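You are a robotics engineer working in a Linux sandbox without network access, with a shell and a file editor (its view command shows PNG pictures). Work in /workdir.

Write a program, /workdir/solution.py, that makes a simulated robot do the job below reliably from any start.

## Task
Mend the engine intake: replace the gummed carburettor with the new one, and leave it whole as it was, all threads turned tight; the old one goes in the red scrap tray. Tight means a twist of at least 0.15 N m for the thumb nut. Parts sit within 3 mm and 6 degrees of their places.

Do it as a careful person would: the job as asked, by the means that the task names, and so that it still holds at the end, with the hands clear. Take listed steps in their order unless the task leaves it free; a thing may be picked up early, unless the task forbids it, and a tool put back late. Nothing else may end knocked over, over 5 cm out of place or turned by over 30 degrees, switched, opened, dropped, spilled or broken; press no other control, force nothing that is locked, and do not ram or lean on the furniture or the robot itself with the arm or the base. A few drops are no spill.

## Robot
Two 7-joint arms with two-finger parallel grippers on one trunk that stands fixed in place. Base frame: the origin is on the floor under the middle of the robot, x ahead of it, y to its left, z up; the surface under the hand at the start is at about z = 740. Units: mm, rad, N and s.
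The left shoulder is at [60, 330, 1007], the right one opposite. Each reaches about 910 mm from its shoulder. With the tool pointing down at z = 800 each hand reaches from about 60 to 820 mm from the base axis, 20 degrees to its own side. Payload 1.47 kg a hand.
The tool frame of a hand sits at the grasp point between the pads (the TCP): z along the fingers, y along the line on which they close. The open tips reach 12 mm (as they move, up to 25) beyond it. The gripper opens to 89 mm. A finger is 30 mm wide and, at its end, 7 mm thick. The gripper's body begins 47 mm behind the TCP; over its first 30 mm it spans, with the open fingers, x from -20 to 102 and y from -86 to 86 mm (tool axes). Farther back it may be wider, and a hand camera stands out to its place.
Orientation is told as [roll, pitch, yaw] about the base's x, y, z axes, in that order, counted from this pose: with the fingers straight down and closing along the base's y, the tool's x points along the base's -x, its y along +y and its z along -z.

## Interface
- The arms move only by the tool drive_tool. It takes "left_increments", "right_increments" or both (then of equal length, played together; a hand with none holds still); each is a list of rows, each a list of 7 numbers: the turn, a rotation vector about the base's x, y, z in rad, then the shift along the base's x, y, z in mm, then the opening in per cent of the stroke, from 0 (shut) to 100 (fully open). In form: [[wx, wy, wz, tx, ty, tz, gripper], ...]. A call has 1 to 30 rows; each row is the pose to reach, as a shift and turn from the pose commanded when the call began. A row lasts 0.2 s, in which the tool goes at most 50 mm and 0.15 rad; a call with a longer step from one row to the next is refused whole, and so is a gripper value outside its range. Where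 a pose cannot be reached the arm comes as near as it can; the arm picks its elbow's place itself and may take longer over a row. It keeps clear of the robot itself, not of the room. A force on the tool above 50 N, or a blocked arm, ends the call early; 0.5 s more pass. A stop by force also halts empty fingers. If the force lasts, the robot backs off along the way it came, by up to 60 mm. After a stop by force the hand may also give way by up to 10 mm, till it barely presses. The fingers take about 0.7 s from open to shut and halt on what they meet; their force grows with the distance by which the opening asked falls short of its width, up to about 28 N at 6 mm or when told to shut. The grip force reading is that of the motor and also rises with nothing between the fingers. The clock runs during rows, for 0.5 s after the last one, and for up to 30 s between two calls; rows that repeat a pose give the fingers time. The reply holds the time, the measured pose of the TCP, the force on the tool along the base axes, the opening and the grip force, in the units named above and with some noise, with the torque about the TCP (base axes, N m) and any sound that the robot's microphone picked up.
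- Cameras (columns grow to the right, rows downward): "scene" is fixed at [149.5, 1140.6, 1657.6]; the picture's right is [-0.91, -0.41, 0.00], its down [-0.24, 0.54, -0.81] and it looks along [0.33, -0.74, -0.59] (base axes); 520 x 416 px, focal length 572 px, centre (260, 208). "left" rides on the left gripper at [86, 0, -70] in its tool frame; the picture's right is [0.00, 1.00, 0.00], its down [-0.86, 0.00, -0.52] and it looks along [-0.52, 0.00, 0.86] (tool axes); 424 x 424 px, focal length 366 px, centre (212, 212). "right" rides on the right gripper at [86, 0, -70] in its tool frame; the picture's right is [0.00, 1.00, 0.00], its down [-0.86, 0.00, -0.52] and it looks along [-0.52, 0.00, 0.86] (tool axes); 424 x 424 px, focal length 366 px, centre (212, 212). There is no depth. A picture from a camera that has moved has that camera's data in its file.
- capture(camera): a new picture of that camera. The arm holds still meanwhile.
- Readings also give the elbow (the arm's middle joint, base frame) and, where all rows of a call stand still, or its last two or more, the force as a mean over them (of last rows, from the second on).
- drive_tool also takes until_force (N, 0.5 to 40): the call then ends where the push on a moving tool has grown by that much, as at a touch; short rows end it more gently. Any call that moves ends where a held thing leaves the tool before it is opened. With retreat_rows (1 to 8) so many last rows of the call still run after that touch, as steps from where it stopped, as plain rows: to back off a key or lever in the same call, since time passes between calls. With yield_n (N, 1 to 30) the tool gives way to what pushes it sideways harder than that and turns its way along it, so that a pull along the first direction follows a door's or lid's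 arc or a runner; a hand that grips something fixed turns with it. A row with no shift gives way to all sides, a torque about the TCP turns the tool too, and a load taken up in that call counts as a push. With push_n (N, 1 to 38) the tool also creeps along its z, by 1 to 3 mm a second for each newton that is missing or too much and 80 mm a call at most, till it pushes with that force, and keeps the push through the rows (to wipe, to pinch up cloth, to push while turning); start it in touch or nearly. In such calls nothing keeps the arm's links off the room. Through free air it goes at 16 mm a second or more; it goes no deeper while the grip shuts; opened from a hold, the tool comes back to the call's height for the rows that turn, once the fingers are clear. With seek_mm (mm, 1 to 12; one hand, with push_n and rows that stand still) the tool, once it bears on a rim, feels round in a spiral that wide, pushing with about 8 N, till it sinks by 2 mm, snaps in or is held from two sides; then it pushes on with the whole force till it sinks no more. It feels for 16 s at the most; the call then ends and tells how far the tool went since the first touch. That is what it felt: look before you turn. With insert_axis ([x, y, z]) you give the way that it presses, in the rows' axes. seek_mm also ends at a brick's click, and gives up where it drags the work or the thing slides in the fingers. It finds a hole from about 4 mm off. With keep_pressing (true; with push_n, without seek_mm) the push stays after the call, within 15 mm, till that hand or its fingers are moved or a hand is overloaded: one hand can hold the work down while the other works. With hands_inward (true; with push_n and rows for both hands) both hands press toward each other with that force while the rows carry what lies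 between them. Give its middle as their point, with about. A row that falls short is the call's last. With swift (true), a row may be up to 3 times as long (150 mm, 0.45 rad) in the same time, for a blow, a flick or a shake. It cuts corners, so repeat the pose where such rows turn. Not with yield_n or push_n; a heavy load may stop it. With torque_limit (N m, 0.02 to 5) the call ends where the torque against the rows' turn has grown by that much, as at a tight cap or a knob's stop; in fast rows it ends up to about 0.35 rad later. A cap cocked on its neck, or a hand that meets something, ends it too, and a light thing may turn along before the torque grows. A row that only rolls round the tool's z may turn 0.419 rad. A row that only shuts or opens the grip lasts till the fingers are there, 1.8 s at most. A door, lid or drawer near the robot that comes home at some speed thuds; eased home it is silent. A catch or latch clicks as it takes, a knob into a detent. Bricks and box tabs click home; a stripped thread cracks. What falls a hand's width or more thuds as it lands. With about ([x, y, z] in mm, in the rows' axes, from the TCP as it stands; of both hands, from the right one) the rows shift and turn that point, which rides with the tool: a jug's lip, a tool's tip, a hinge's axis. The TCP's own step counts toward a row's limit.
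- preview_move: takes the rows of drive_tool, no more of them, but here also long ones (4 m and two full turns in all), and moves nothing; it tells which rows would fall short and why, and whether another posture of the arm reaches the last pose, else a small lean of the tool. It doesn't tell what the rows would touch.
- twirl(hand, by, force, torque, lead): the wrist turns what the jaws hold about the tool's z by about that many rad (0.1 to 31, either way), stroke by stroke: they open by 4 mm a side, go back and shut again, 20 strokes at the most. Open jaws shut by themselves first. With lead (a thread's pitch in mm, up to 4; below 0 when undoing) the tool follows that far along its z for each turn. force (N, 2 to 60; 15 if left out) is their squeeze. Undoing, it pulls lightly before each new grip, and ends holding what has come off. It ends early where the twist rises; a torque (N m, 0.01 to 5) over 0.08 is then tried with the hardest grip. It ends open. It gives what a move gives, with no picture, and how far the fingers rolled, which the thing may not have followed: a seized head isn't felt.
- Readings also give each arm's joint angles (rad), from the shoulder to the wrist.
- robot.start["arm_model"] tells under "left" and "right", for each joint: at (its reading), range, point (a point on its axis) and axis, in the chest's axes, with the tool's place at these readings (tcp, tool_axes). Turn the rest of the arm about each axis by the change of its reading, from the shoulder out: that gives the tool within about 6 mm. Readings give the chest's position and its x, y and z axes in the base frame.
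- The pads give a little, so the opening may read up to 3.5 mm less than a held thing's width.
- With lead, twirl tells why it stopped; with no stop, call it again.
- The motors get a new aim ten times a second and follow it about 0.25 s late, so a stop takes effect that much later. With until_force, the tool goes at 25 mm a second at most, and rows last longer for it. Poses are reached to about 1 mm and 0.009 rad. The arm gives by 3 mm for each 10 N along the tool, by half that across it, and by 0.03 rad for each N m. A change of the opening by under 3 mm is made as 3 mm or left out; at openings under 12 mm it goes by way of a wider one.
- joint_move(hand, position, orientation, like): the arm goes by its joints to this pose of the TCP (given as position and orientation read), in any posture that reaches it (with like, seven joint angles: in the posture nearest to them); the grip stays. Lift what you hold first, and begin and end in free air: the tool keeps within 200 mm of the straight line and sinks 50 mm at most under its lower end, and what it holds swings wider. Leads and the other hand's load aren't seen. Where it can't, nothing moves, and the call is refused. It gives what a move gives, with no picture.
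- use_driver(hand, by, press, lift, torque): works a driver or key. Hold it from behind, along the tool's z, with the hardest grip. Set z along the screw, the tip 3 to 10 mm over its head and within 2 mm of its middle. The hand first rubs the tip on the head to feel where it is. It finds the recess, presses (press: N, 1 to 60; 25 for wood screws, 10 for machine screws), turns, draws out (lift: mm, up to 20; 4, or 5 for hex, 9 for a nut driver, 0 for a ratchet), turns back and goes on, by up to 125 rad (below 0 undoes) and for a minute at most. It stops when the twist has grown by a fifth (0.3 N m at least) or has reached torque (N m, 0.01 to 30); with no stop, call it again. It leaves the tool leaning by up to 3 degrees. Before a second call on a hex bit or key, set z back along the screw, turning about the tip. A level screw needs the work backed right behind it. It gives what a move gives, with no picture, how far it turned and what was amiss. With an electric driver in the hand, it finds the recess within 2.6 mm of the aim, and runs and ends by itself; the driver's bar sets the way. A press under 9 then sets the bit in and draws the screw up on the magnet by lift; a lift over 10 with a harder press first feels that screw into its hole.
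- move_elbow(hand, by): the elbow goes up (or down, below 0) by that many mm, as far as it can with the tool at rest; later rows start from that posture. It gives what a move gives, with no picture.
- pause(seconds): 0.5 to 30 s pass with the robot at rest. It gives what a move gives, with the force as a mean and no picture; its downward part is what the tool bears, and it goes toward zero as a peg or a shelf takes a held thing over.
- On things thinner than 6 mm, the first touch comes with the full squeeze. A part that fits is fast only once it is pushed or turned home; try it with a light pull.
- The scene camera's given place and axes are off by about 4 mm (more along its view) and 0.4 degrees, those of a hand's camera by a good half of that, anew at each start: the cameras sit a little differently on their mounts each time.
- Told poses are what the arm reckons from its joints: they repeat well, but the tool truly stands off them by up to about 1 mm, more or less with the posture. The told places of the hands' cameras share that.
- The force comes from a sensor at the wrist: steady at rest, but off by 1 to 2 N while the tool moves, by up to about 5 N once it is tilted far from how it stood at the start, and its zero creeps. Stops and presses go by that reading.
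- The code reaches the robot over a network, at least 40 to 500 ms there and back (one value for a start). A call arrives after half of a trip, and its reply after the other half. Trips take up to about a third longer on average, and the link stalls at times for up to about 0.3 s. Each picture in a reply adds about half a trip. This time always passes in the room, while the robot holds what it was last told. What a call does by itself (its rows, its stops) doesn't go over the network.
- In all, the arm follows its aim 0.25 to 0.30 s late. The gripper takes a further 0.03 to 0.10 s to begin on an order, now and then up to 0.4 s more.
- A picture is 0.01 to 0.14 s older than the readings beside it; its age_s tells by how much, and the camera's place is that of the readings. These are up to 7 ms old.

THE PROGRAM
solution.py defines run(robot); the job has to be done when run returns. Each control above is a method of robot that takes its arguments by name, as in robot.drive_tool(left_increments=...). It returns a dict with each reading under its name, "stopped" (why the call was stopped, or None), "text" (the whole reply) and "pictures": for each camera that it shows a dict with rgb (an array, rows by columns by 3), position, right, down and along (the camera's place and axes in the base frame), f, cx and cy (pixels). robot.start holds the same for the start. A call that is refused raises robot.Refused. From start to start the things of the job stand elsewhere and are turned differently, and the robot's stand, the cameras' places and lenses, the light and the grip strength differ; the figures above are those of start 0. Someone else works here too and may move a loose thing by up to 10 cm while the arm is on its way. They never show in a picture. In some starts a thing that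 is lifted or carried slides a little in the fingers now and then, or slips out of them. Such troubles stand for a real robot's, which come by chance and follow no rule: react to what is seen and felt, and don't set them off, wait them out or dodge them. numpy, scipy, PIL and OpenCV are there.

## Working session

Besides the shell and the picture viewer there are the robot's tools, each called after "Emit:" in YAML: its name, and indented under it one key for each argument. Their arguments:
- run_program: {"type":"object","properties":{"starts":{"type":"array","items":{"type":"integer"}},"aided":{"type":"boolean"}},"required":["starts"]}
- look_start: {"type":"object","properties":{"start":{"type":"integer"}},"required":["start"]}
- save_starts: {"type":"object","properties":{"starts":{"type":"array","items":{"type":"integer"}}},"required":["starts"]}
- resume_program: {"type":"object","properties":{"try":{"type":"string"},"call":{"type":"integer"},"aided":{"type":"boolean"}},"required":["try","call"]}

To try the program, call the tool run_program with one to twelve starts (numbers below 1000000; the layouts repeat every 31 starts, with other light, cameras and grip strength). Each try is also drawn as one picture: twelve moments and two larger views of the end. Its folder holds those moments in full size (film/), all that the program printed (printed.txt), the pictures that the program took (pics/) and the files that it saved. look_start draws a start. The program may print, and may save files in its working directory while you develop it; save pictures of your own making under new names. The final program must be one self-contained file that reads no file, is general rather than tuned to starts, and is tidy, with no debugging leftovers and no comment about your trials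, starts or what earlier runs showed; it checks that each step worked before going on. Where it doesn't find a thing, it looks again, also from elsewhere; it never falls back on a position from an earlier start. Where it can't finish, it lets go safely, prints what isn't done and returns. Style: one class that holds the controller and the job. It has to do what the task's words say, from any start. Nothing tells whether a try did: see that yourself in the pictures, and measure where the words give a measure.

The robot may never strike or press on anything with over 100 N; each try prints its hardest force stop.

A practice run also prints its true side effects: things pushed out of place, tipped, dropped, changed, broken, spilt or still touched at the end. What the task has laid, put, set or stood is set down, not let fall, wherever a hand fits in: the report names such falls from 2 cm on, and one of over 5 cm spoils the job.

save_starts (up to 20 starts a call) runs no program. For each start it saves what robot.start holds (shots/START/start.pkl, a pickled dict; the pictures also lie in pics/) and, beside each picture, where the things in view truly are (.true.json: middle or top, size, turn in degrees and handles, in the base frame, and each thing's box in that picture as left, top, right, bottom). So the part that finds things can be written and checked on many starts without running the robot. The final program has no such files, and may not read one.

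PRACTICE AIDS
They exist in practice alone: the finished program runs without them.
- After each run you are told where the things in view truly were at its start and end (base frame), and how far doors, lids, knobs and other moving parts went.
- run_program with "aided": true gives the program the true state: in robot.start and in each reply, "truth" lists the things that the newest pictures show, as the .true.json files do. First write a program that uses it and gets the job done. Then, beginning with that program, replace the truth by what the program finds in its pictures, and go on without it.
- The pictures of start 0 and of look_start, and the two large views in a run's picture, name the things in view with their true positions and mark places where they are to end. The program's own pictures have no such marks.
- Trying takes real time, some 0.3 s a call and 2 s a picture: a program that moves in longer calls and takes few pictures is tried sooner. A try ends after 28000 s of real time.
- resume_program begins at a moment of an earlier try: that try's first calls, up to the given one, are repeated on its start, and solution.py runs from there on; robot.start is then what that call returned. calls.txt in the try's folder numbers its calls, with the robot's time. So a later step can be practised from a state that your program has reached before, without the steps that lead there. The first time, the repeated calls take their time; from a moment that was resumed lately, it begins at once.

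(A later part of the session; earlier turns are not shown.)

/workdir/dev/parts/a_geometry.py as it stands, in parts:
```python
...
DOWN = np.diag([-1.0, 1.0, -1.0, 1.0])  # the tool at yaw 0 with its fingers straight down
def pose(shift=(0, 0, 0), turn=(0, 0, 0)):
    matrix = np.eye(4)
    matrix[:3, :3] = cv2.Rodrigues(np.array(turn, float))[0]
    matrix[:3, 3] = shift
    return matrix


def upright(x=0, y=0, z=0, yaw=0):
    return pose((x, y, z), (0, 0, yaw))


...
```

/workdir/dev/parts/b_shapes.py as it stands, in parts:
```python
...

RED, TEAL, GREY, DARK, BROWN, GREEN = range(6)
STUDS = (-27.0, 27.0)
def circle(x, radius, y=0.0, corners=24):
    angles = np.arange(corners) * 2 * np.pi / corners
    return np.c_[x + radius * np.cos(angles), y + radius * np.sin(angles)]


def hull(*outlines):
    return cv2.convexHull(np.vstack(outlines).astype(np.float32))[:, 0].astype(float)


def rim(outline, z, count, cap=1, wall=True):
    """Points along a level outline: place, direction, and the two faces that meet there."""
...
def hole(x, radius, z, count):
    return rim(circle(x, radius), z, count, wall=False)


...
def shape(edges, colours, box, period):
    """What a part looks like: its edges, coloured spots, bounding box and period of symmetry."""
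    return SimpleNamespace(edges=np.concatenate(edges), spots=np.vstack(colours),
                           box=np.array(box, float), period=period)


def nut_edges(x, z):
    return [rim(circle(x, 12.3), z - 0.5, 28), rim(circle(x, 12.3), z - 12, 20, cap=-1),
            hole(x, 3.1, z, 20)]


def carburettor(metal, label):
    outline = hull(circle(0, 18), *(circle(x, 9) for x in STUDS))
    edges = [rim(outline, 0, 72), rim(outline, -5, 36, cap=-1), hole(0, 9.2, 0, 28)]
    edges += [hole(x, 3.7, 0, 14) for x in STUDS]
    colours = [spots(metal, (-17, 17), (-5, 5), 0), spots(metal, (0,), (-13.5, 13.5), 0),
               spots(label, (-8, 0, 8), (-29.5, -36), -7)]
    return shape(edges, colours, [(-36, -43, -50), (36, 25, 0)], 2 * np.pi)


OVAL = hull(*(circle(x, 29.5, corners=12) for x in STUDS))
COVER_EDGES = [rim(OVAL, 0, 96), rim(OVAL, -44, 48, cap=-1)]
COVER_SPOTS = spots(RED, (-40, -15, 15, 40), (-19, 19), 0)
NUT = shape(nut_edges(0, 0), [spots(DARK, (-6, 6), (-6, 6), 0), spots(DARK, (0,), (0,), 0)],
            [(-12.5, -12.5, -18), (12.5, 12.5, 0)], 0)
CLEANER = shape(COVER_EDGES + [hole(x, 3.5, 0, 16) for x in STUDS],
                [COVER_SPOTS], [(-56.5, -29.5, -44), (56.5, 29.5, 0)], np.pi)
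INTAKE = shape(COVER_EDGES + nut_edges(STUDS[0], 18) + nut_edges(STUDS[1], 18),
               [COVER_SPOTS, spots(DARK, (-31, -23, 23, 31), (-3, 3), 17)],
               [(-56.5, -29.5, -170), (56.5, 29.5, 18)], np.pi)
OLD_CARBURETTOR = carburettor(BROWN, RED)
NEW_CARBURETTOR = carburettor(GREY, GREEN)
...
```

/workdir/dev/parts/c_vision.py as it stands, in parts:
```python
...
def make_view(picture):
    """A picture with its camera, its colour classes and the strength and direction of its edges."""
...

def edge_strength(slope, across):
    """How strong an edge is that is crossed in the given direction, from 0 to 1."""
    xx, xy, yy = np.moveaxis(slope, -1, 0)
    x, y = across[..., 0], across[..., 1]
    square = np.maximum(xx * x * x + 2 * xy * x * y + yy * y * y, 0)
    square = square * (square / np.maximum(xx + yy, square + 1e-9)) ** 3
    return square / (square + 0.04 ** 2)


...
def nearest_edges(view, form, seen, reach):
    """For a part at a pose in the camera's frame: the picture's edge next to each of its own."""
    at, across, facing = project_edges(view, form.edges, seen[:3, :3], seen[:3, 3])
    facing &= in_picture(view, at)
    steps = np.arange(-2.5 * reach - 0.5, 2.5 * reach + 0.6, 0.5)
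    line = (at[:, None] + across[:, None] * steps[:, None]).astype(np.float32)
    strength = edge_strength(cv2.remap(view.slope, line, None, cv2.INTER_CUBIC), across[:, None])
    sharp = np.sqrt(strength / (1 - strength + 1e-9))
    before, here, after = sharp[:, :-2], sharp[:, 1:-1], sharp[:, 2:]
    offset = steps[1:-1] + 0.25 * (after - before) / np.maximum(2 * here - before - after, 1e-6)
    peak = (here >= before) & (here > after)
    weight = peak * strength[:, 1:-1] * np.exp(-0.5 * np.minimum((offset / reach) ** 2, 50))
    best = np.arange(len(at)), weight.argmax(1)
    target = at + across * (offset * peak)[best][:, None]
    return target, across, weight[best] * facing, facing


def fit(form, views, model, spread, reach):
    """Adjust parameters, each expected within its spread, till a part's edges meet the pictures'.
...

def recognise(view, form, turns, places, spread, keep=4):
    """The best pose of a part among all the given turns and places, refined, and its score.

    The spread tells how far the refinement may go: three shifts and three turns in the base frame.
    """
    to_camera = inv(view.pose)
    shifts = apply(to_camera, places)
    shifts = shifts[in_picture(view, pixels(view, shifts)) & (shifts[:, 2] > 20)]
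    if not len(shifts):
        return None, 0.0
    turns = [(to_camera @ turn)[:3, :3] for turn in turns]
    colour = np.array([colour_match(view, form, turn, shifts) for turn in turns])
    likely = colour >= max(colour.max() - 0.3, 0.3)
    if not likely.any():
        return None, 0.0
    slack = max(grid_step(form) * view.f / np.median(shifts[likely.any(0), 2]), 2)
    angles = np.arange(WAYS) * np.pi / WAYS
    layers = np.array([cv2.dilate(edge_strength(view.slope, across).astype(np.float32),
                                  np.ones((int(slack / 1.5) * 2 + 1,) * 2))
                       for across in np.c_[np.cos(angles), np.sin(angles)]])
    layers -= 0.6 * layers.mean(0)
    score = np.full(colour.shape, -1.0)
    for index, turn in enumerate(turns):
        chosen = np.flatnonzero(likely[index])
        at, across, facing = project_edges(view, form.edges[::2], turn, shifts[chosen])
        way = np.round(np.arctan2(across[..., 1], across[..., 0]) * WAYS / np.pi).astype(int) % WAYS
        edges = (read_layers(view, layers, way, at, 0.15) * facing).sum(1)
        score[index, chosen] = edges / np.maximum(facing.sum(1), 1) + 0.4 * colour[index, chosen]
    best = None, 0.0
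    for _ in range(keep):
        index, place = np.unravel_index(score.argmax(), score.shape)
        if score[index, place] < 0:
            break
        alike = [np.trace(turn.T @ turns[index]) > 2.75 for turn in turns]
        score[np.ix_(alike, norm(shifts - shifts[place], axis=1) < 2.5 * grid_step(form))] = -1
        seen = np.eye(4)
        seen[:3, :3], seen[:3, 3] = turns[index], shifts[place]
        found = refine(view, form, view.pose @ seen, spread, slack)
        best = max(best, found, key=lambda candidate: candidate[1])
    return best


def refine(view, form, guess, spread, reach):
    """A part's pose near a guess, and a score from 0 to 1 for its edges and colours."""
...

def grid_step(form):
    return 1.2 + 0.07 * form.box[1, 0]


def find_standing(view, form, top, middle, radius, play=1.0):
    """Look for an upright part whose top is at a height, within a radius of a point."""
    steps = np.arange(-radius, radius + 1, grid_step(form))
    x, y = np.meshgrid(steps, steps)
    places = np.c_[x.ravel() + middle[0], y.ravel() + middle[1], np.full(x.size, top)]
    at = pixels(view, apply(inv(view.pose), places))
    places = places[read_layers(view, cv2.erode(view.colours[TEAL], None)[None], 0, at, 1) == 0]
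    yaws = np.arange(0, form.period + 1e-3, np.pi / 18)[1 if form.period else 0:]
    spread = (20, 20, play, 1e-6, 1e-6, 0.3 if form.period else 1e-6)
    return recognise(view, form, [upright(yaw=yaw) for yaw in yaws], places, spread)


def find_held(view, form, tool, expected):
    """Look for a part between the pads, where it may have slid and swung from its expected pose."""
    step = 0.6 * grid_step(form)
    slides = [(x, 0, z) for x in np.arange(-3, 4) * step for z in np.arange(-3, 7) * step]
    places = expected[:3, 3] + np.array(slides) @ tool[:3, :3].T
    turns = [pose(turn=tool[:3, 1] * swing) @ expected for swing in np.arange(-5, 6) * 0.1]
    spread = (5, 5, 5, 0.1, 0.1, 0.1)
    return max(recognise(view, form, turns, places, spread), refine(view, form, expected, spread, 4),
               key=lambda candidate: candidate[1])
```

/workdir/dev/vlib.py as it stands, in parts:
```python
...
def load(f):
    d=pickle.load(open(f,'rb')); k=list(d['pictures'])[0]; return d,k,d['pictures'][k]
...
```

View /workdir/view/a.png

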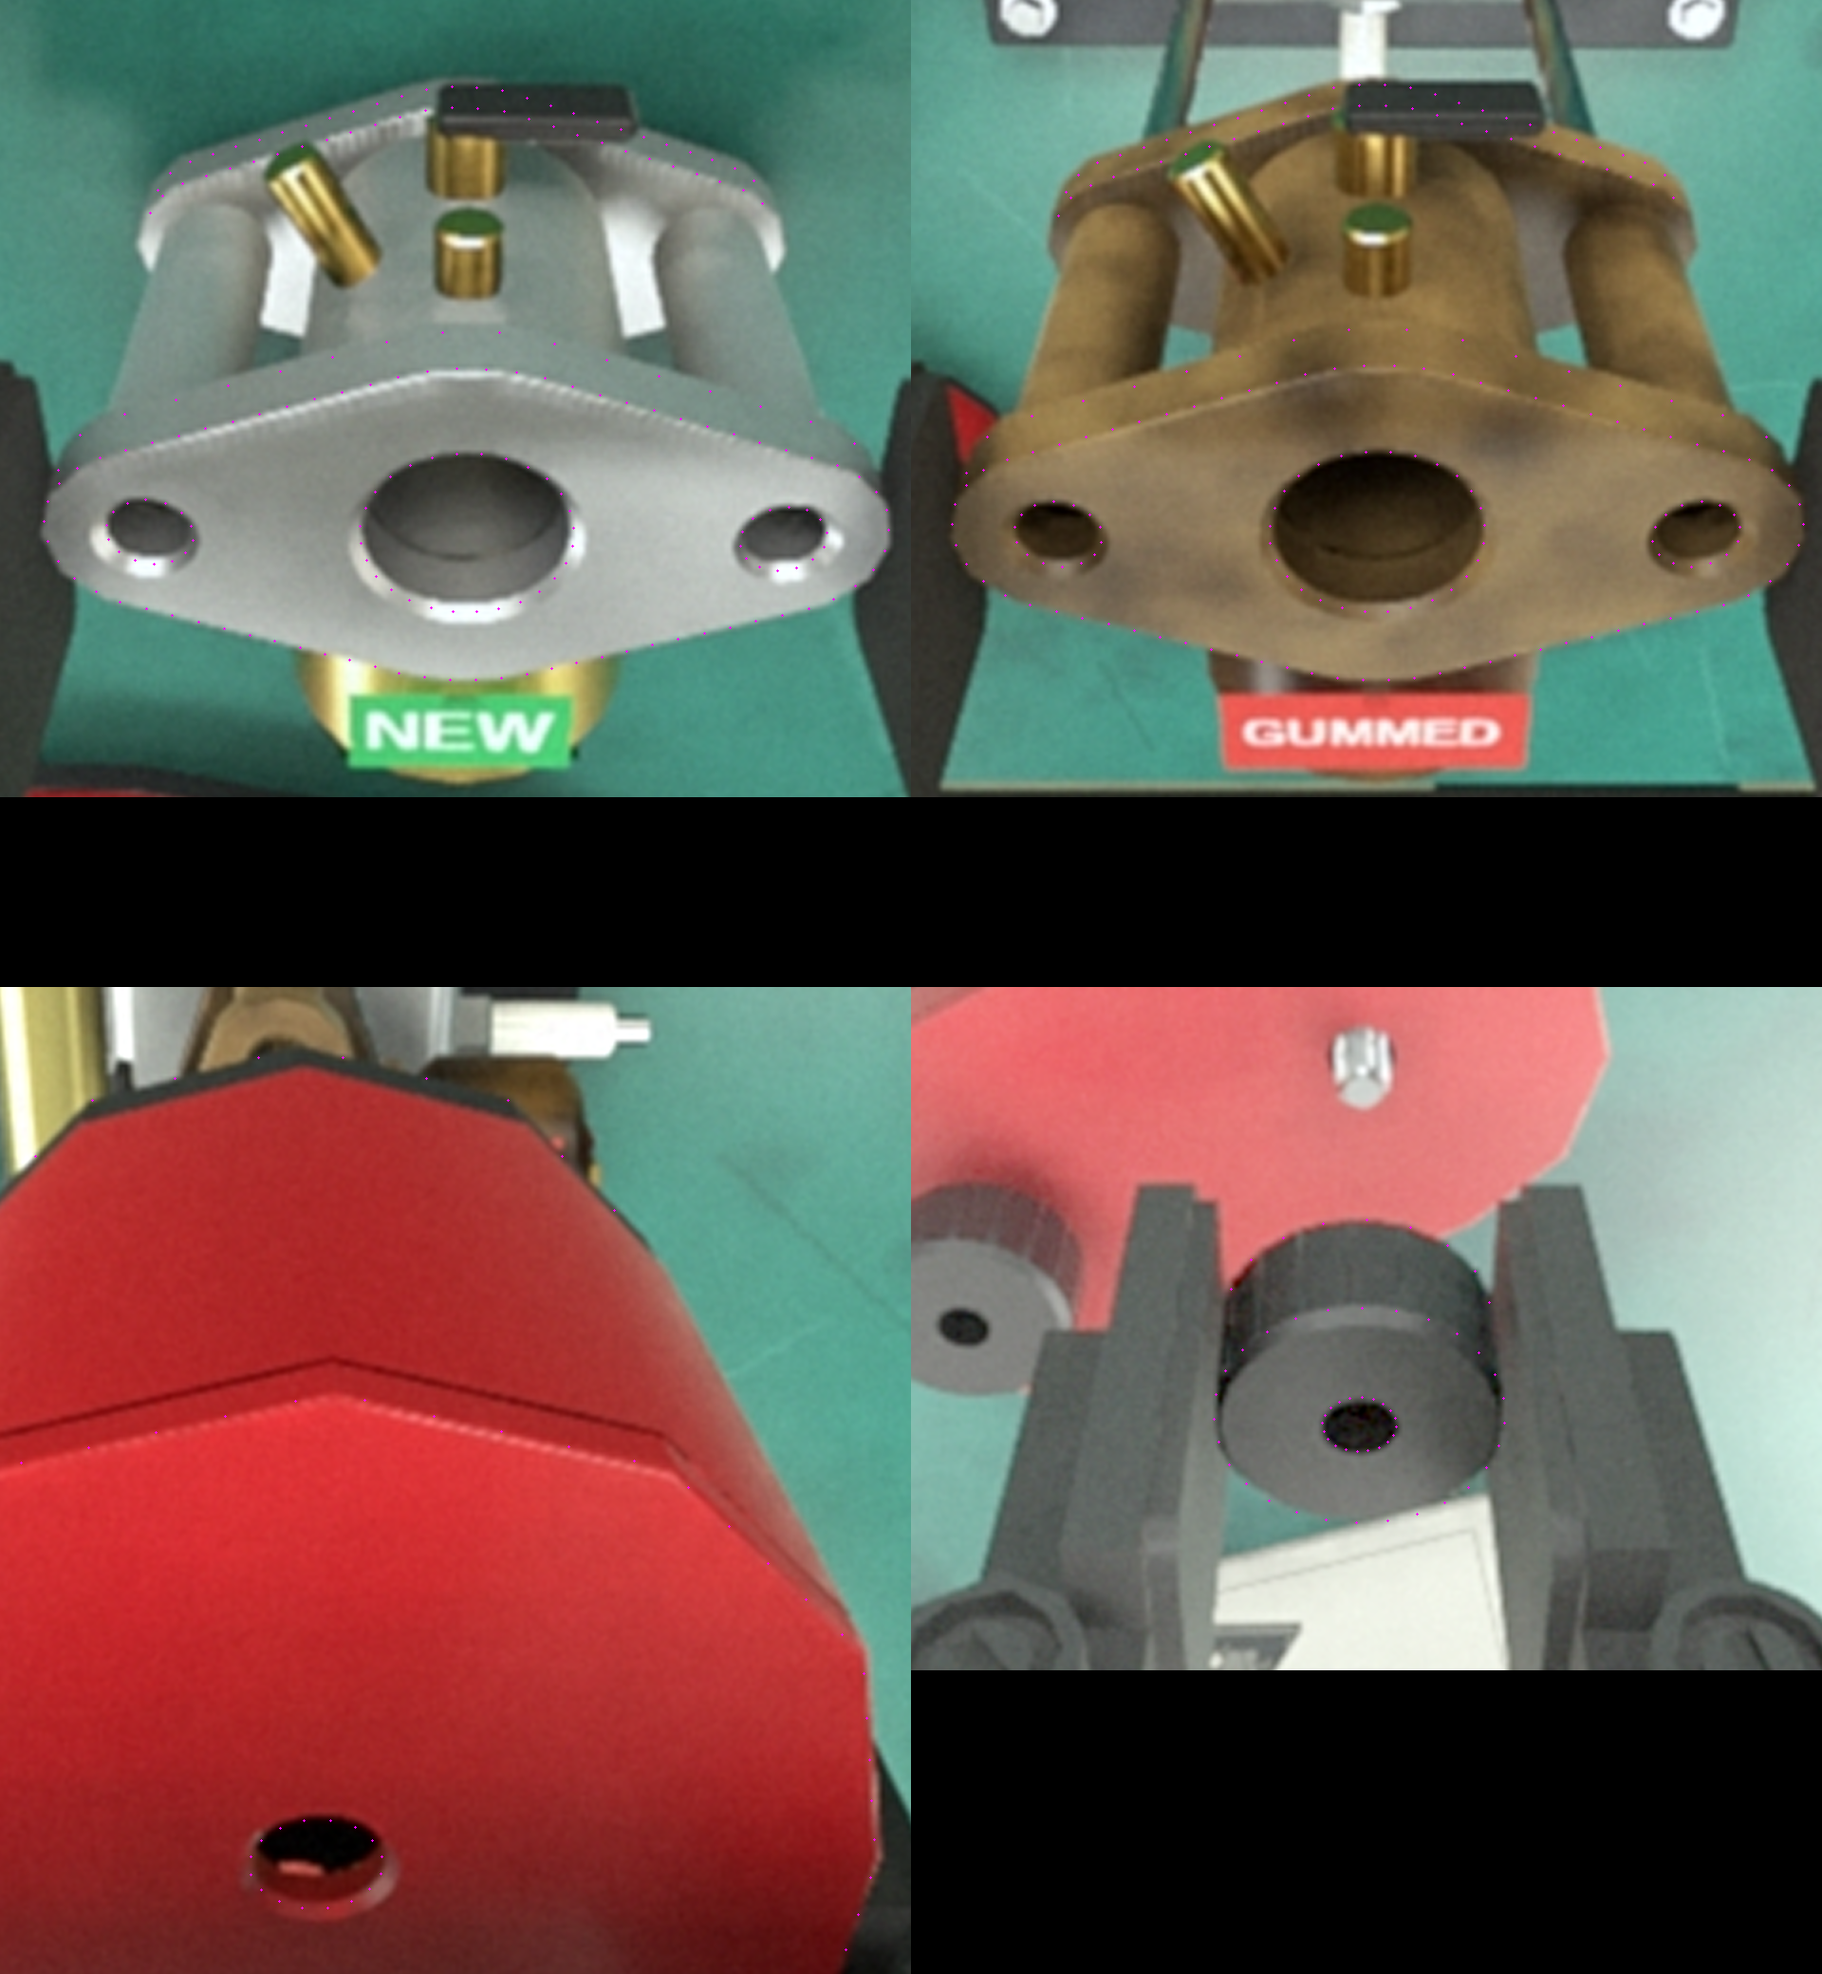

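```bash
cd /workdir && cat > dev/t5.py <<'E'
import sys; sys.path.insert(0,'/workdir/dev')
from t1 import *
M=np.eye(4); M[:3,:3]=Rotation.from_matrix(np.array([[0,1,0],[-0.856,0,-0.517],[-0.517,0,0.856]]).T).as_matrix(); M[:3,3]=[85.7,0,-69.7]
def held(n,grip,off):
    d,k,p=load(f'runs/{n}.pkl'); v=make_view(p); return [v,v.pose@inv(M)@inv(grip)@pose(off)]
def stand(n,form,z):
    d,k,p=load(f'runs/{n}.pkl'); v=make_view(p); return [v,find_standing(v,form,z,v.pose[:2,3],400,3)[0]]
def tune(build,P,steps,data):
    def total(P,upd=False):
        f=build(**P); t=0
        for c in data:
            tc=inv(c[0].pose)@c[1]
            x,s=fit(f,[c[0]],lambda x:[tc@pose(x[:3],x[3:])],(3,3,3,.05,.05,.05),1.5); t+=s
            if upd: c[1]=c[1]@pose(x[:3],x[3:])
        return t/len(data)
    best=total(P,True); print('start',best)
    for it in range(3):
        for k,st in steps.items():
            for sg in (1,-1):
                while True:
                    Q=dict(P); Q[k]=P[k]+sg*st; s=total(Q)
                    if s>best+2e-4: best,P=s,Q
                    else: break
        best=total(P,True); print(round(best,3),{k:round(v,2) for k,v in P.items()})
g=upright(0,0,11,-np.pi/2)@DOWN
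def carb(c0,c1,R,r,t,zb,hr,hz,br,top):
    o=hull(circle(0,R,corners=c0),*(circle(x,r,corners=c1) for x in STUDS))
    return shape([rim(o,top,72),rim(o,-t,36,cap=-1),rim(o,-zb,48,cap=-1),hole(0,br,-hz,28)]+[hole(x,hr,-hz,14) for x in STUDS],[NEW_CARBURETTOR.spots],NEW_CARBURETTOR.box,0)
data=[held('009_start0/'+n,g,(2,-3,-4)) for n in('e2','e3')]+[held('009_start0/'+n,g,(2,-2.3,-3.5)) for n in('b3','a4')]+[stand('009_start0/e0',NEW_CARBURETTOR,788),stand('009_start0/d1',OLD_CARBURETTOR,791),stand('004_start0/c0',NEW_CARBURETTOR,788),stand('004_start0/c1',NEW_CARBURETTOR,788),stand('013_start6/c1',NEW_CARBURETTOR,790)]
tune(carb,dict(c0=16,c1=12,R=18,r=9,t=7,zb=50,hr=3.4,hz=1,br=9,top=0),dict(c0=4,c1=4,R=.2,r=.2,t=.5,hr=.15,hz=.25,br=.15,zb=1),data)
def cleaner(R,seam,zc,zb,hr,hz):
    o=hull(*(circle(x,R,corners=12) for x in STUDS))
    return shape([rim(o,0,128),rim(o,-zc,48,cap=-1),rim(o,-zb,48,cap=-1)]+[hole(x,hr,-hz,16) for x in STUDS],[COVER_SPOTS],CLEANER.box,0)
g=upright(0,0,-24.3)@DOWN
data=[held(n,g,(3,2.1,-2.8)) for n in('008_start0/u3','008_start0/u4','008_start0/u5')]+[held(n,g,(2.3,1.7,-4)) for n in('010_start0/a1','010_start0/a3')]+[stand('008_start0/u6',CLEANER,782),stand('009_start0/e0',CLEANER,782),stand('008_start0/u0',CLEANER,908),stand('013_start6/e2',INTAKE,910),stand('013_start22/e5',INTAKE,910)]
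tune(cleaner,dict(R=29.5,seam=3,zc=39,zb=44,hr=3.5,hz=0.5),dict(R=.15,zc=.5,zb=.5,hr=.15,hz=.25),data)
def nut(r0,r1,z1,r2,z2,hr):
    return shape([rim(circle(0,r0),0,28,wall=False),rim(circle(0,r1),-z1,20,cap=-1),rim(circle(0,r2),-z2,20,cap=-1),hole(0,hr,0,20)],[NUT.spots],NUT.box,0)
g=upright(0,0,11)@DOWN
data=[held(n,g,(2.2,1.9,-1.3)) for n in('005_start0/n0_2','005_start0/n0_4','010_start0/n0_1','010_start0/n0_2','010_start0/n1_2')]+[stand('010_start0/n1_0',NUT,757),stand('013_start6/e5',NUT,928),stand('013_start22/e2',NUT,928),stand('013_start6/e2',NUT,928)]
tune(nut,dict(r0=11.5,r1=12.3,z1=1.2,r2=12.3,z2=11.5,hr=3.1),dict(r0=.15,r1=.15,z1=.25,z2=.3,hr=.1),data)
E
time python3 dev/t5.py
```

```text
start 0.812692714420698
0.837 {'c0': 24, 'c1': 12, 'R': 18, 'r': 9, 't': 6.5, 'zb': 51, 'hr': 3.4, 'hz': 0.75, 'br': 8.85, 'top': 0}
0.836 {'c0': 24, 'c1': 12, 'R': 18, 'r': 9, 't': 6.5, 'zb': 51, 'hr': 3.4, 'hz': 0.75, 'br': 8.85, 'top': 0}
0.837 {'c0': 24, 'c1': 12, 'R': 18, 'r': 9, 't': 6.5, 'zb': 50, 'hr': 3.4, 'hz': 0.75, 'br': 8.85, 'top': 0}
start 0.7572459857402685
0.803 {'R': 29.95, 'seam': 3, 'zc': 40.0, 'zb': 43.5, 'hr': 3.5, 'hz': 0.25}
0.809 {'R': 29.95, 'seam': 3, 'zc': 39.5, 'zb': 43.0, 'hr': 3.5, 'hz': 0.25}
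0.81 {'R': 29.95, 'seam': 3, 'zc': 39.5, 'zb': 43.0, 'hr': 3.5, 'hz': 0.25}
start 0.8102014773043944
0.821 {'r0': 11.35, 'r1': 12.3, 'z1': 1.2, 'r2': 12.3, 'z2': 11.5, 'hr': 3.1}
0.819 {'r0': 11.35, 'r1': 12.3, 'z1': 1.2, 'r2': 12.3, 'z2': 11.5, 'hr': 3.1}
0.818 {'r0': 11.35, 'r1': 12.3, 'z1': 1.2, 'r2': 12.3, 'z2': 11.5, 'hr': 3.1}
real	0m15.989s
user	0m16.294s
sys	0m0.275s
```

```bash
cd /workdir && ls dev dev/parts && python3 - <<'E'
s=open('dev/parts/b_shapes.py').read()
s=s.replace('''    return [rim(circle(x, 12.3), z - 0.5, 28), rim(circle(x, 12.3), z - 12, 20, cap=-1),
            hole(x, 3.1, z, 20)]''','''    head = [rim(circle(x, 12.3), z - depth, 20, cap=-1) for depth in (1.2, 11.5)]
    return head + [hole(x, 11.35, z, 28), hole(x, 3.1, z, 20)]''')
s=s.replace('''    outline = hull(circle(0, 18), *(circle(x, 9) for x in STUDS))
    edges = [rim(outline, 0, 72), rim(outline, -5, 36, cap=-1), hole(0, 9.2, 0, 28)]
    edges += [hole(x, 3.7, 0, 14) for x in STUDS]''','''    outline = hull(circle(0, 18), *(circle(x, 9, corners=12) for x in STUDS))
    edges = [rim(outline, 0, 72), rim(outline, -6.5, 24, cap=-1), rim(outline, -50, 48, cap=-1),
             hole(0, 8.9, -0.8, 28)] + [hole(x, 3.4, -0.8, 14) for x in STUDS]''')
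s=s.replace('''circle(x, 29.5, corners=12)''','''circle(x, 29.7, corners=12)''')
s=s.replace('''COVER_EDGES = [rim(OVAL, 0, 96), rim(OVAL, -44, 48, cap=-1)]''','''COVER_EDGES = [rim(OVAL, 0, 112), rim(OVAL, -39.2, 64, cap=-1)]''')
s=s.replace('''hole(x, 3.5, 0, 16) for x in STUDS''','''hole(x, 3.5, -0.3, 16) for x in STUDS''')
open('dev/parts/b_shapes.py','w').write(s)
E
python3 dev/t3.py | head -30; python3 dev/t1.py | awk '{print}' | cut -c1-140 | head -12
```

```text
dev:
core.py
grid.py
lib.py
mont.py
parts
summ.py
t1.py
t2.py
t3.py
t4.py
t5.py
vlib.py
x1.py
x2.py
x3.py
x4.py
x5.py
x6.py
x7.py
x8.py

dev/parts:
a_geometry.py
b_shapes.py
c_vision.py
009_start0/a2 [ 1.97 -2.19 -3.06] [0.26 0.08 0.01] 0.61 0.1s
009_start0/a2 [ 2.   -1.68 -2.89] [-0.98  0.65 -0.94] 0.62 0.1s
009_start0/a4 [ 1.89 -1.86 -2.95] [-0.81 -0.15  0.1 ] 0.79 0.1s
009_start0/a4 [ 1.89 -1.86 -2.95] [-0.8  -0.15  0.1 ] 0.79 0.1s
009_start0/b3 [ 1.89 -1.82 -2.87] [-0.99 -0.1   0.09] 0.79 0.1s
009_start0/b3 [ 1.89 -1.82 -2.87] [-0.99 -0.1   0.09] 0.79 0.1s
009_start0/d0 [ 1.89 -1.65 -1.89] [ 0.72 -0.2   0.22] 0.78 0.1s
009_start0/d0 [ 1.89 -1.64 -1.88] [ 0.72 -0.2   0.21] 0.78 0.1s
009_start0/e2 [ 1.91 -2.19 -3.17] [-0.75 -0.12 -0.66] 0.76 0.1s
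009_start0/e2 [ 1.91 -2.19 -3.17] [-0.76 -0.12 -0.66] 0.76 0.1s
009_start0/e3 [ 1.89 -2.41 -3.28] [-0.71 -0.18 -0.56] 0.70 0.1s
009_start0/e3 [1.37 2.17 1.52] [ 2.48  4.04 -4.98] 0.40 0.1s
008_start0/u2 [ 2.18  2.15 -2.48] [-0.4  -1.55 -0.19] 0.58 0.1s
008_start0/u2 [-1.68  3.2  -2.  ] [-4.83  5.77  3.26] 0.33 0.2s
008_start0/u4 [ 0.28  0.28 -0.13] [-0.3   0.2  -0.41] 0.35 0.2s
008_start0/u4 [-6.44  1.61 -0.27] [  1.16 -16.82  -0.16] 0.23 0.2s
010_start0/a1 [ 2.26  0.63 -6.01] [ 0.8  -0.88 -1.84] 0.40 0.2s
010_start0/a1 [ 2.16  1.71 -4.26] [ 0.3  -0.03 -0.09] 0.73 0.2s
010_start0/a3 [ 0.24 -0.28 -0.57] [-1.32 -0.24 -1.04] 0.37 0.2s
010_start0/a3 [  7.48  -3.21 -12.15] [ 1.92 16.98 -9.76] 0.27 0.1s
005_start0/n0_2 [0.9  1.95 0.46] [ 0.73  1.05 -1.69] 0.80 0.1s
005_start0/n0_2 [0.6  1.96 0.75] [ 0.97  1.22 -2.23] 0.80 0.1s
005_start0/n0_4 [ 0.98  2.   -0.14] [ 0.63  0.02 -1.28] 0.84 0.1s
005_start0/n0_4 [ 0.94  1.99 -0.1 ] [ 0.65  0.07 -1.61] 0.84 0.1s
010_start0/n0_1 [-0.81  1.76  1.17] [ 1.4   1.49 -1.99] 0.84 0.1s
010_start0/n0_1 [-1.12  1.79  1.47] [0.85 1.66 0.48] 0.84 0.1s
010_start0/n0_2 [ 0.55  1.79 -0.01] [ 0.95  0.37 -0.33] 0.86 0.1s
010_start0/n0_2 [ 0.61  1.78 -0.07] [0.88 0.39 1.42] 0.86 0.1s
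010_start0/n1_2 [0.42 1.83 0.9 ] [-0.02  0.63  0.82] 0.85 0.1s
010_start0/n1_2 [0.42 1.82 0.9 ] [-0.06  0.62  1.17] 0.85 0.1s
 0 |    5.4    6.0   0.7    0.1  0.75 1.0s |    3.3    5.2  -1.3    0.2  0.74 0.4s |    5.0    3.1  -0.2   -0.9  0.86 2.7s
 1 |  -16.8    1.7  -0.4    0.5  0.73 0.9s |  -22.0    3.4  -1.3    1.5  0.72 0.4s |  210.3  564.6  -0.1  130.9  0.42 3.1s
 2 |    1.1   -0.2   2.3    0.0  0.84 0.8s |    1.3    1.0  -1.1    0.4  0.79 0.3s |    0.9    0.5   0.0    0.3  0.87 2.1s
 3 |   -7.9    3.7   1.0    0.4  0.81 0.8s |   -8.4    7.3  -0.9   -0.1  0.71 0.4s |   -9.2    3.3  -0.1    0.1  0.72 1.8s
 4 |   -3.3    3.5   0.3   -0.4  0.75 0.8s |   -6.2    8.5  -0.7   -0.2  0.77 0.4s |  479.6 -244.1  -0.1  -57.3  0.53 3.1s
 5 |   -3.8    2.7   1.9   -0.2  0.79 0.9s |   -3.4    4.7  -1.6   -0.1  0.80 0.4s |   -3.2    3.1  -0.1   -0.3  0.85 2.1s
 6 |   -7.4   -3.5  -0.3   -0.0  0.83 0.9s |  124.5 -219.9   0.2  -73.1  0.28 0.4s |  521.4   58.0  -0.1   -7.7  0.51 3.2s
 7 |    6.3    1.6   0.8   -0.6  0.89 0.5s |   11.5  -10.6  -0.9    1.4  0.44 0.2s |    9.6    3.1  -0.1   -0.1  0.85 1.3s
 8 |    5.6   10.4   0.4   -0.5  0.71 0.8s |    1.8   11.5  -0.3    3.0  0.62 0.4s |    7.2   13.1  -0.1    1.4  0.81 2.7s
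 9 |   -7.6    2.4   0.5    0.8  0.82 0.8s |  -10.7    5.5  -1.0   -0.2  0.72 0.4s |   -8.2    2.7   0.1 -167.3  0.43 2.1s
10 |    3.6    6.0   1.9    0.3  0.77 0.5s |    6.6   13.4  -0.3    1.5  0.66 0.3s |  253.3  562.3  -0.1  -62.3  0.48 1.9s
11 |    4.6    1.4   0.6    0.2  0.81 0.7s |    4.3    1.5  -1.4    1.5  0.75 0.4s |    5.8    1.7  -0.2    0.4  0.81 1.7s
```

```bash
cd /workdir && python3 - <<'E'
s=open('dev/parts/c_vision.py').read()
s=s.replace('''def edge_strength(slope, across):
    """How strong an edge is that is crossed in the given direction, from 0 to 1."""
    xx, xy, yy = np.moveaxis(slope, -1, 0)
    x, y = across[..., 0], across[..., 1]
    square = np.maximum(xx * x * x + 2 * xy * x * y + yy * y * y, 0)
    square = square * (square / np.maximum(xx + yy, square + 1e-9)) ** 3
    return square / (square + 0.04 ** 2)
''','''def contrast(slope, across):
    """The contrast of an edge that is crossed in the given direction; 1 is just a clear one."""
    xx, xy, yy = np.moveaxis(slope, -1, 0)
    x, y = across[..., 0], across[..., 1]
    square = np.maximum(xx * x * x + 2 * xy * x * y + yy * y * y, 0)
    return np.sqrt(square * (square / np.maximum(xx + yy, square + 1e-9)) ** 3) / 0.04


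def saturated(value):
    return value ** 2 / (1 + value ** 2)
''')
s=s.replace('''    strength = edge_strength(cv2.remap(view.slope, line, None, cv2.INTER_CUBIC), across[:, None])
    sharp = np.sqrt(strength / (1 - strength + 1e-9))
''','''    sharp = contrast(cv2.remap(view.slope, line, None, cv2.INTER_CUBIC), across[:, None])
''')
s=s.replace('''    weight = peak * strength[:, 1:-1] * np.exp(''','''    weight = peak * saturated(here / reach ** 0.5) * np.exp(''')
s=s.replace('''def recognise(view, form, turns, places, spread, keep=4):''','''def recognise(view, form, turns, places, step, spread):''')
s=s.replace('''max(grid_step(form) * view.f /''','''max(step * view.f /''')
s=s.replace('''edge_strength(view.slope, across).astype(np.float32)''','''saturated(contrast(view.slope, across)).astype(np.float32)''')
s=s.replace('''range(keep)''','''range(6)''').replace('''< 2.5 * grid_step(form))''','''< 2.5 * step)''')
s=s.replace('''def grid_step(form):
    return 1.2 + 0.07 * form.box[1, 0]


''','')
s=s.replace('''    steps = np.arange(-radius, radius + 1, grid_step(form))
''','''    step = 1.2 + 0.07 * form.box[1, 0]
    steps = np.arange(-radius, radius + 1, step)
''').replace('''for yaw in yaws], places, spread)''','''for yaw in yaws], places, step, spread)''')
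i=s.index('def find_held')
s=s[:i]+'''def find_held(view, form, tool, expected):
    """Look for a part between the pads, where it may have slid and swung from its expected pose."""
    spread = (5, 5, 5, 0.1, 0.1, 0.1)
    found = refine(view, form, expected, spread, 3)
    if found[1] > 0.7:
        return found
    slides = list(product(np.arange(-12, 13, 1.5), (-1.5, 0, 1.5), np.arange(-6, 16, 1.5)))
    places = expected[:3, 3] + np.array(slides) @ tool[:3, :3].T
    turns = [pose(turn=tool[:3, 1] * swing) @ expected for swing in np.arange(-10, 11) * 0.05]
    return max(found, recognise(view, form, turns, places, 1.2, spread), key=lambda pair: pair[1])


'''
open('dev/parts/c_vision.py','w').write(s)
E
python3 dev/t3.py
```

```text
009_start0/a2 [ 1.93 -1.55 -2.7 ] [-0.44 -0.01 -0.02] 0.67 0.3s
009_start0/a2 [ 1.93 -1.55 -2.71] [-0.43 -0.01 -0.01] 0.67 0.2s
009_start0/a4 [ 1.9  -1.84 -2.94] [-0.83 -0.13  0.08] 0.79 0.0s
009_start0/a4 [ 1.91 -1.81 -2.92] [-0.88 -0.11  0.06] 0.79 0.2s
009_start0/b3 [ 1.89 -1.82 -2.87] [-0.99 -0.1   0.09] 0.79 0.0s
009_start0/b3 [ 1.89 -1.82 -2.87] [-1.   -0.09  0.09] 0.79 0.1s
009_start0/d0 [ 1.89 -1.65 -1.89] [ 0.72 -0.2   0.22] 0.78 0.0s
009_start0/d0 [ 1.89 -1.66 -1.89] [ 0.72 -0.2   0.21] 0.78 0.2s
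009_start0/e2 [ 1.91 -2.19 -3.17] [-0.75 -0.12 -0.65] 0.76 0.0s
009_start0/e2 [ 1.91 -2.19 -3.17] [-0.75 -0.12 -0.66] 0.76 0.2s
009_start0/e3 [ 1.89 -2.41 -3.28] [-0.71 -0.18 -0.56] 0.70 0.2s
009_start0/e3 [ 1.89 -2.4  -3.28] [-0.71 -0.18 -0.56] 0.70 0.1s
008_start0/u2 [ 2.78  2.26 -2.84] [-0.77  0.2  -0.16] 0.59 0.3s
008_start0/u2 [ 2.78  2.26 -2.84] [-0.77  0.19 -0.16] 0.59 0.2s
008_start0/u4 [ 2.91  2.19 -2.78] [-0.57 -0.01 -0.3 ] 0.71 0.3s
008_start0/u4 [ 2.91  2.19 -2.78] [-0.57 -0.01 -0.3 ] 0.71 0.2s
010_start0/a1 [ 2.13  1.72 -4.23] [ 0.2  -0.04 -0.16] 0.73 0.3s
010_start0/a1 [ 2.15  1.72 -4.25] [ 0.28 -0.03 -0.09] 0.73 0.3s
010_start0/a3 [ 2.1   1.74 -4.22] [ 0.24 -0.03 -0.12] 0.69 0.3s
010_start0/a3 [ 2.08  1.79 -4.24] [ 0.15  0.02 -0.  ] 0.68 0.3s
005_start0/n0_2 [1.16 1.92 0.2 ] [0.38 0.58 3.35] 0.80 0.0s
005_start0/n0_2 [0.45 1.93 0.89] [0.78 1.29 0.36] 0.81 0.2s
005_start0/n0_4 [ 0.99  2.   -0.15] [ 0.57 -0.03  0.8 ] 0.84 0.0s
005_start0/n0_4 [ 1.09  2.   -0.25] [ 0.56 -0.09 -0.96] 0.84 0.2s
010_start0/n0_1 [-1.    1.78  1.36] [ 0.92  1.58 -0.36] 0.84 0.0s
010_start0/n0_1 [-2.28  1.79  2.54] [0.58 2.59 1.63] 0.72 0.0s
010_start0/n0_2 [ 0.54  1.78 -0.  ] [ 0.93  0.38 -0.39] 0.86 0.0s
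010_start0/n0_2 [ 0.56  1.78 -0.02] [0.86 0.43 1.38] 0.86 0.0s
010_start0/n1_2 [0.44 1.82 0.88] [-0.04  0.64  1.65] 0.85 0.0s
010_start0/n1_2 [0.46 1.82 0.86] [-0.07  0.59  1.16] 0.85 0.2s
008_start0/u6 [418.  293.5 781.5] 90.2 0.84 0.1s
008_start0/u0 [618.1 133.1 907.1] 89.9 0.78 0.1s
008_start0/c0 [618.8 132.8 864.1] -89.9 0.66 0.2s
008_start0/c1 [618.1 128.7 863.4] -90.1 0.71 0.2s
009_start0/a0 [618.3 128.6 863.4] -90.0 0.66 0.2s
009_start0/d1 [658.3 444.4 791.2] -90.0 0.84 0.2s
009_start0/d1 [648.7 445.  772.8] 92.8 0.79 0.1s
009_start0/e0 [556.2 299.1 787.3] -73.7 0.74 0.2s
009_start0/e0 [430.6 160.3 758.5] -0.0 0.74 0.2s
009_start0/e0 [420.4 289.2 783.1] 89.4 0.85 0.2s
010_start0/a0 [618.6 128.5 864.4] -90.5 0.80 0.2s
010_start0/n1_0 [430.2 159.4 758.9] 0.0 0.73 0.3s
010_start0/a0 [430.3 159.1 758.1] -0.0 0.75 0.2s
004_start0/c0 [560.  304.5 788.8] -73.6 0.69 0.2s
004_start0/c1 [561.9 301.7 788.6] -73.3 0.75 0.2s
runs/013_start10/c0.pkl    1.1    0.8   1.4   -0.2 0.80 0.3s
runs/013_start10/c1.pkl   -2.4    1.1   2.4   -0.2 0.84 0.3s
runs/013_start10/t0.pkl   -3.5    0.4   1.0    0.2 0.66 0.1s
runs/013_start10/t1.pkl    0.5    3.6   0.0   -0.3 0.67 0.1s
runs/013_start18/c0.pkl    2.9    0.3   1.4   -0.4 0.73 0.3s
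runs/013_start18/c1.pkl    0.0    0.9   1.0   -0.3 0.78 0.3s
runs/013_start18/t0.pkl    3.9   -1.5  -2.6    0.3 0.85 0.2s
runs/013_start18/t1.pkl   -0.5  -17.9   2.4    0.4 0.76 0.2s
runs/013_start22/c0.pkl   -1.0    0.0  -0.1    0.0 0.84 0.3s
runs/013_start22/c1.pkl   -0.3   -0.1  -0.4   -0.3 0.82 0.3s
runs/013_start22/t0.pkl   -0.3    0.6  -2.8   -0.1 0.63 0.2s
runs/013_start22/t1.pkl    4.0  -17.2   0.5    0.2 0.68 0.2s
runs/013_start29/c0.pkl   -1.2    0.4  -2.1   -0.2 0.86 0.5s
runs/013_start29/c1.pkl    1.6    0.4  -1.8   -0.8 0.81 0.3s
runs/013_start29/t0.pkl    2.1   -5.4  -6.1   -0.5 0.78 0.2s
runs/013_start29/t1.pkl    0.0   -2.0   0.8   -0.4 0.93 0.2s
runs/013_start3/c1.pkl -208.2  145.2   0.1  127.4 0.28 0.3s
runs/013_start3/t0.pkl    1.8    0.2   1.4   -0.1 0.77 0.2s
runs/013_start3/t1.pkl    2.3   -1.5  -2.5    0.0 0.87 0.2s
runs/013_start6/c0.pkl    1.4    1.0  -0.1    0.3 0.85 0.4s
runs/013_start6/c1.pkl   -0.1   -0.2  -0.1    0.2 0.85 0.3s
runs/013_start6/t0.pkl    2.6    0.4  -7.8   -0.3 0.81 0.1s
runs/013_start6/t1.pkl   -3.0    0.1  -2.5   -0.2 0.89 0.1s
```

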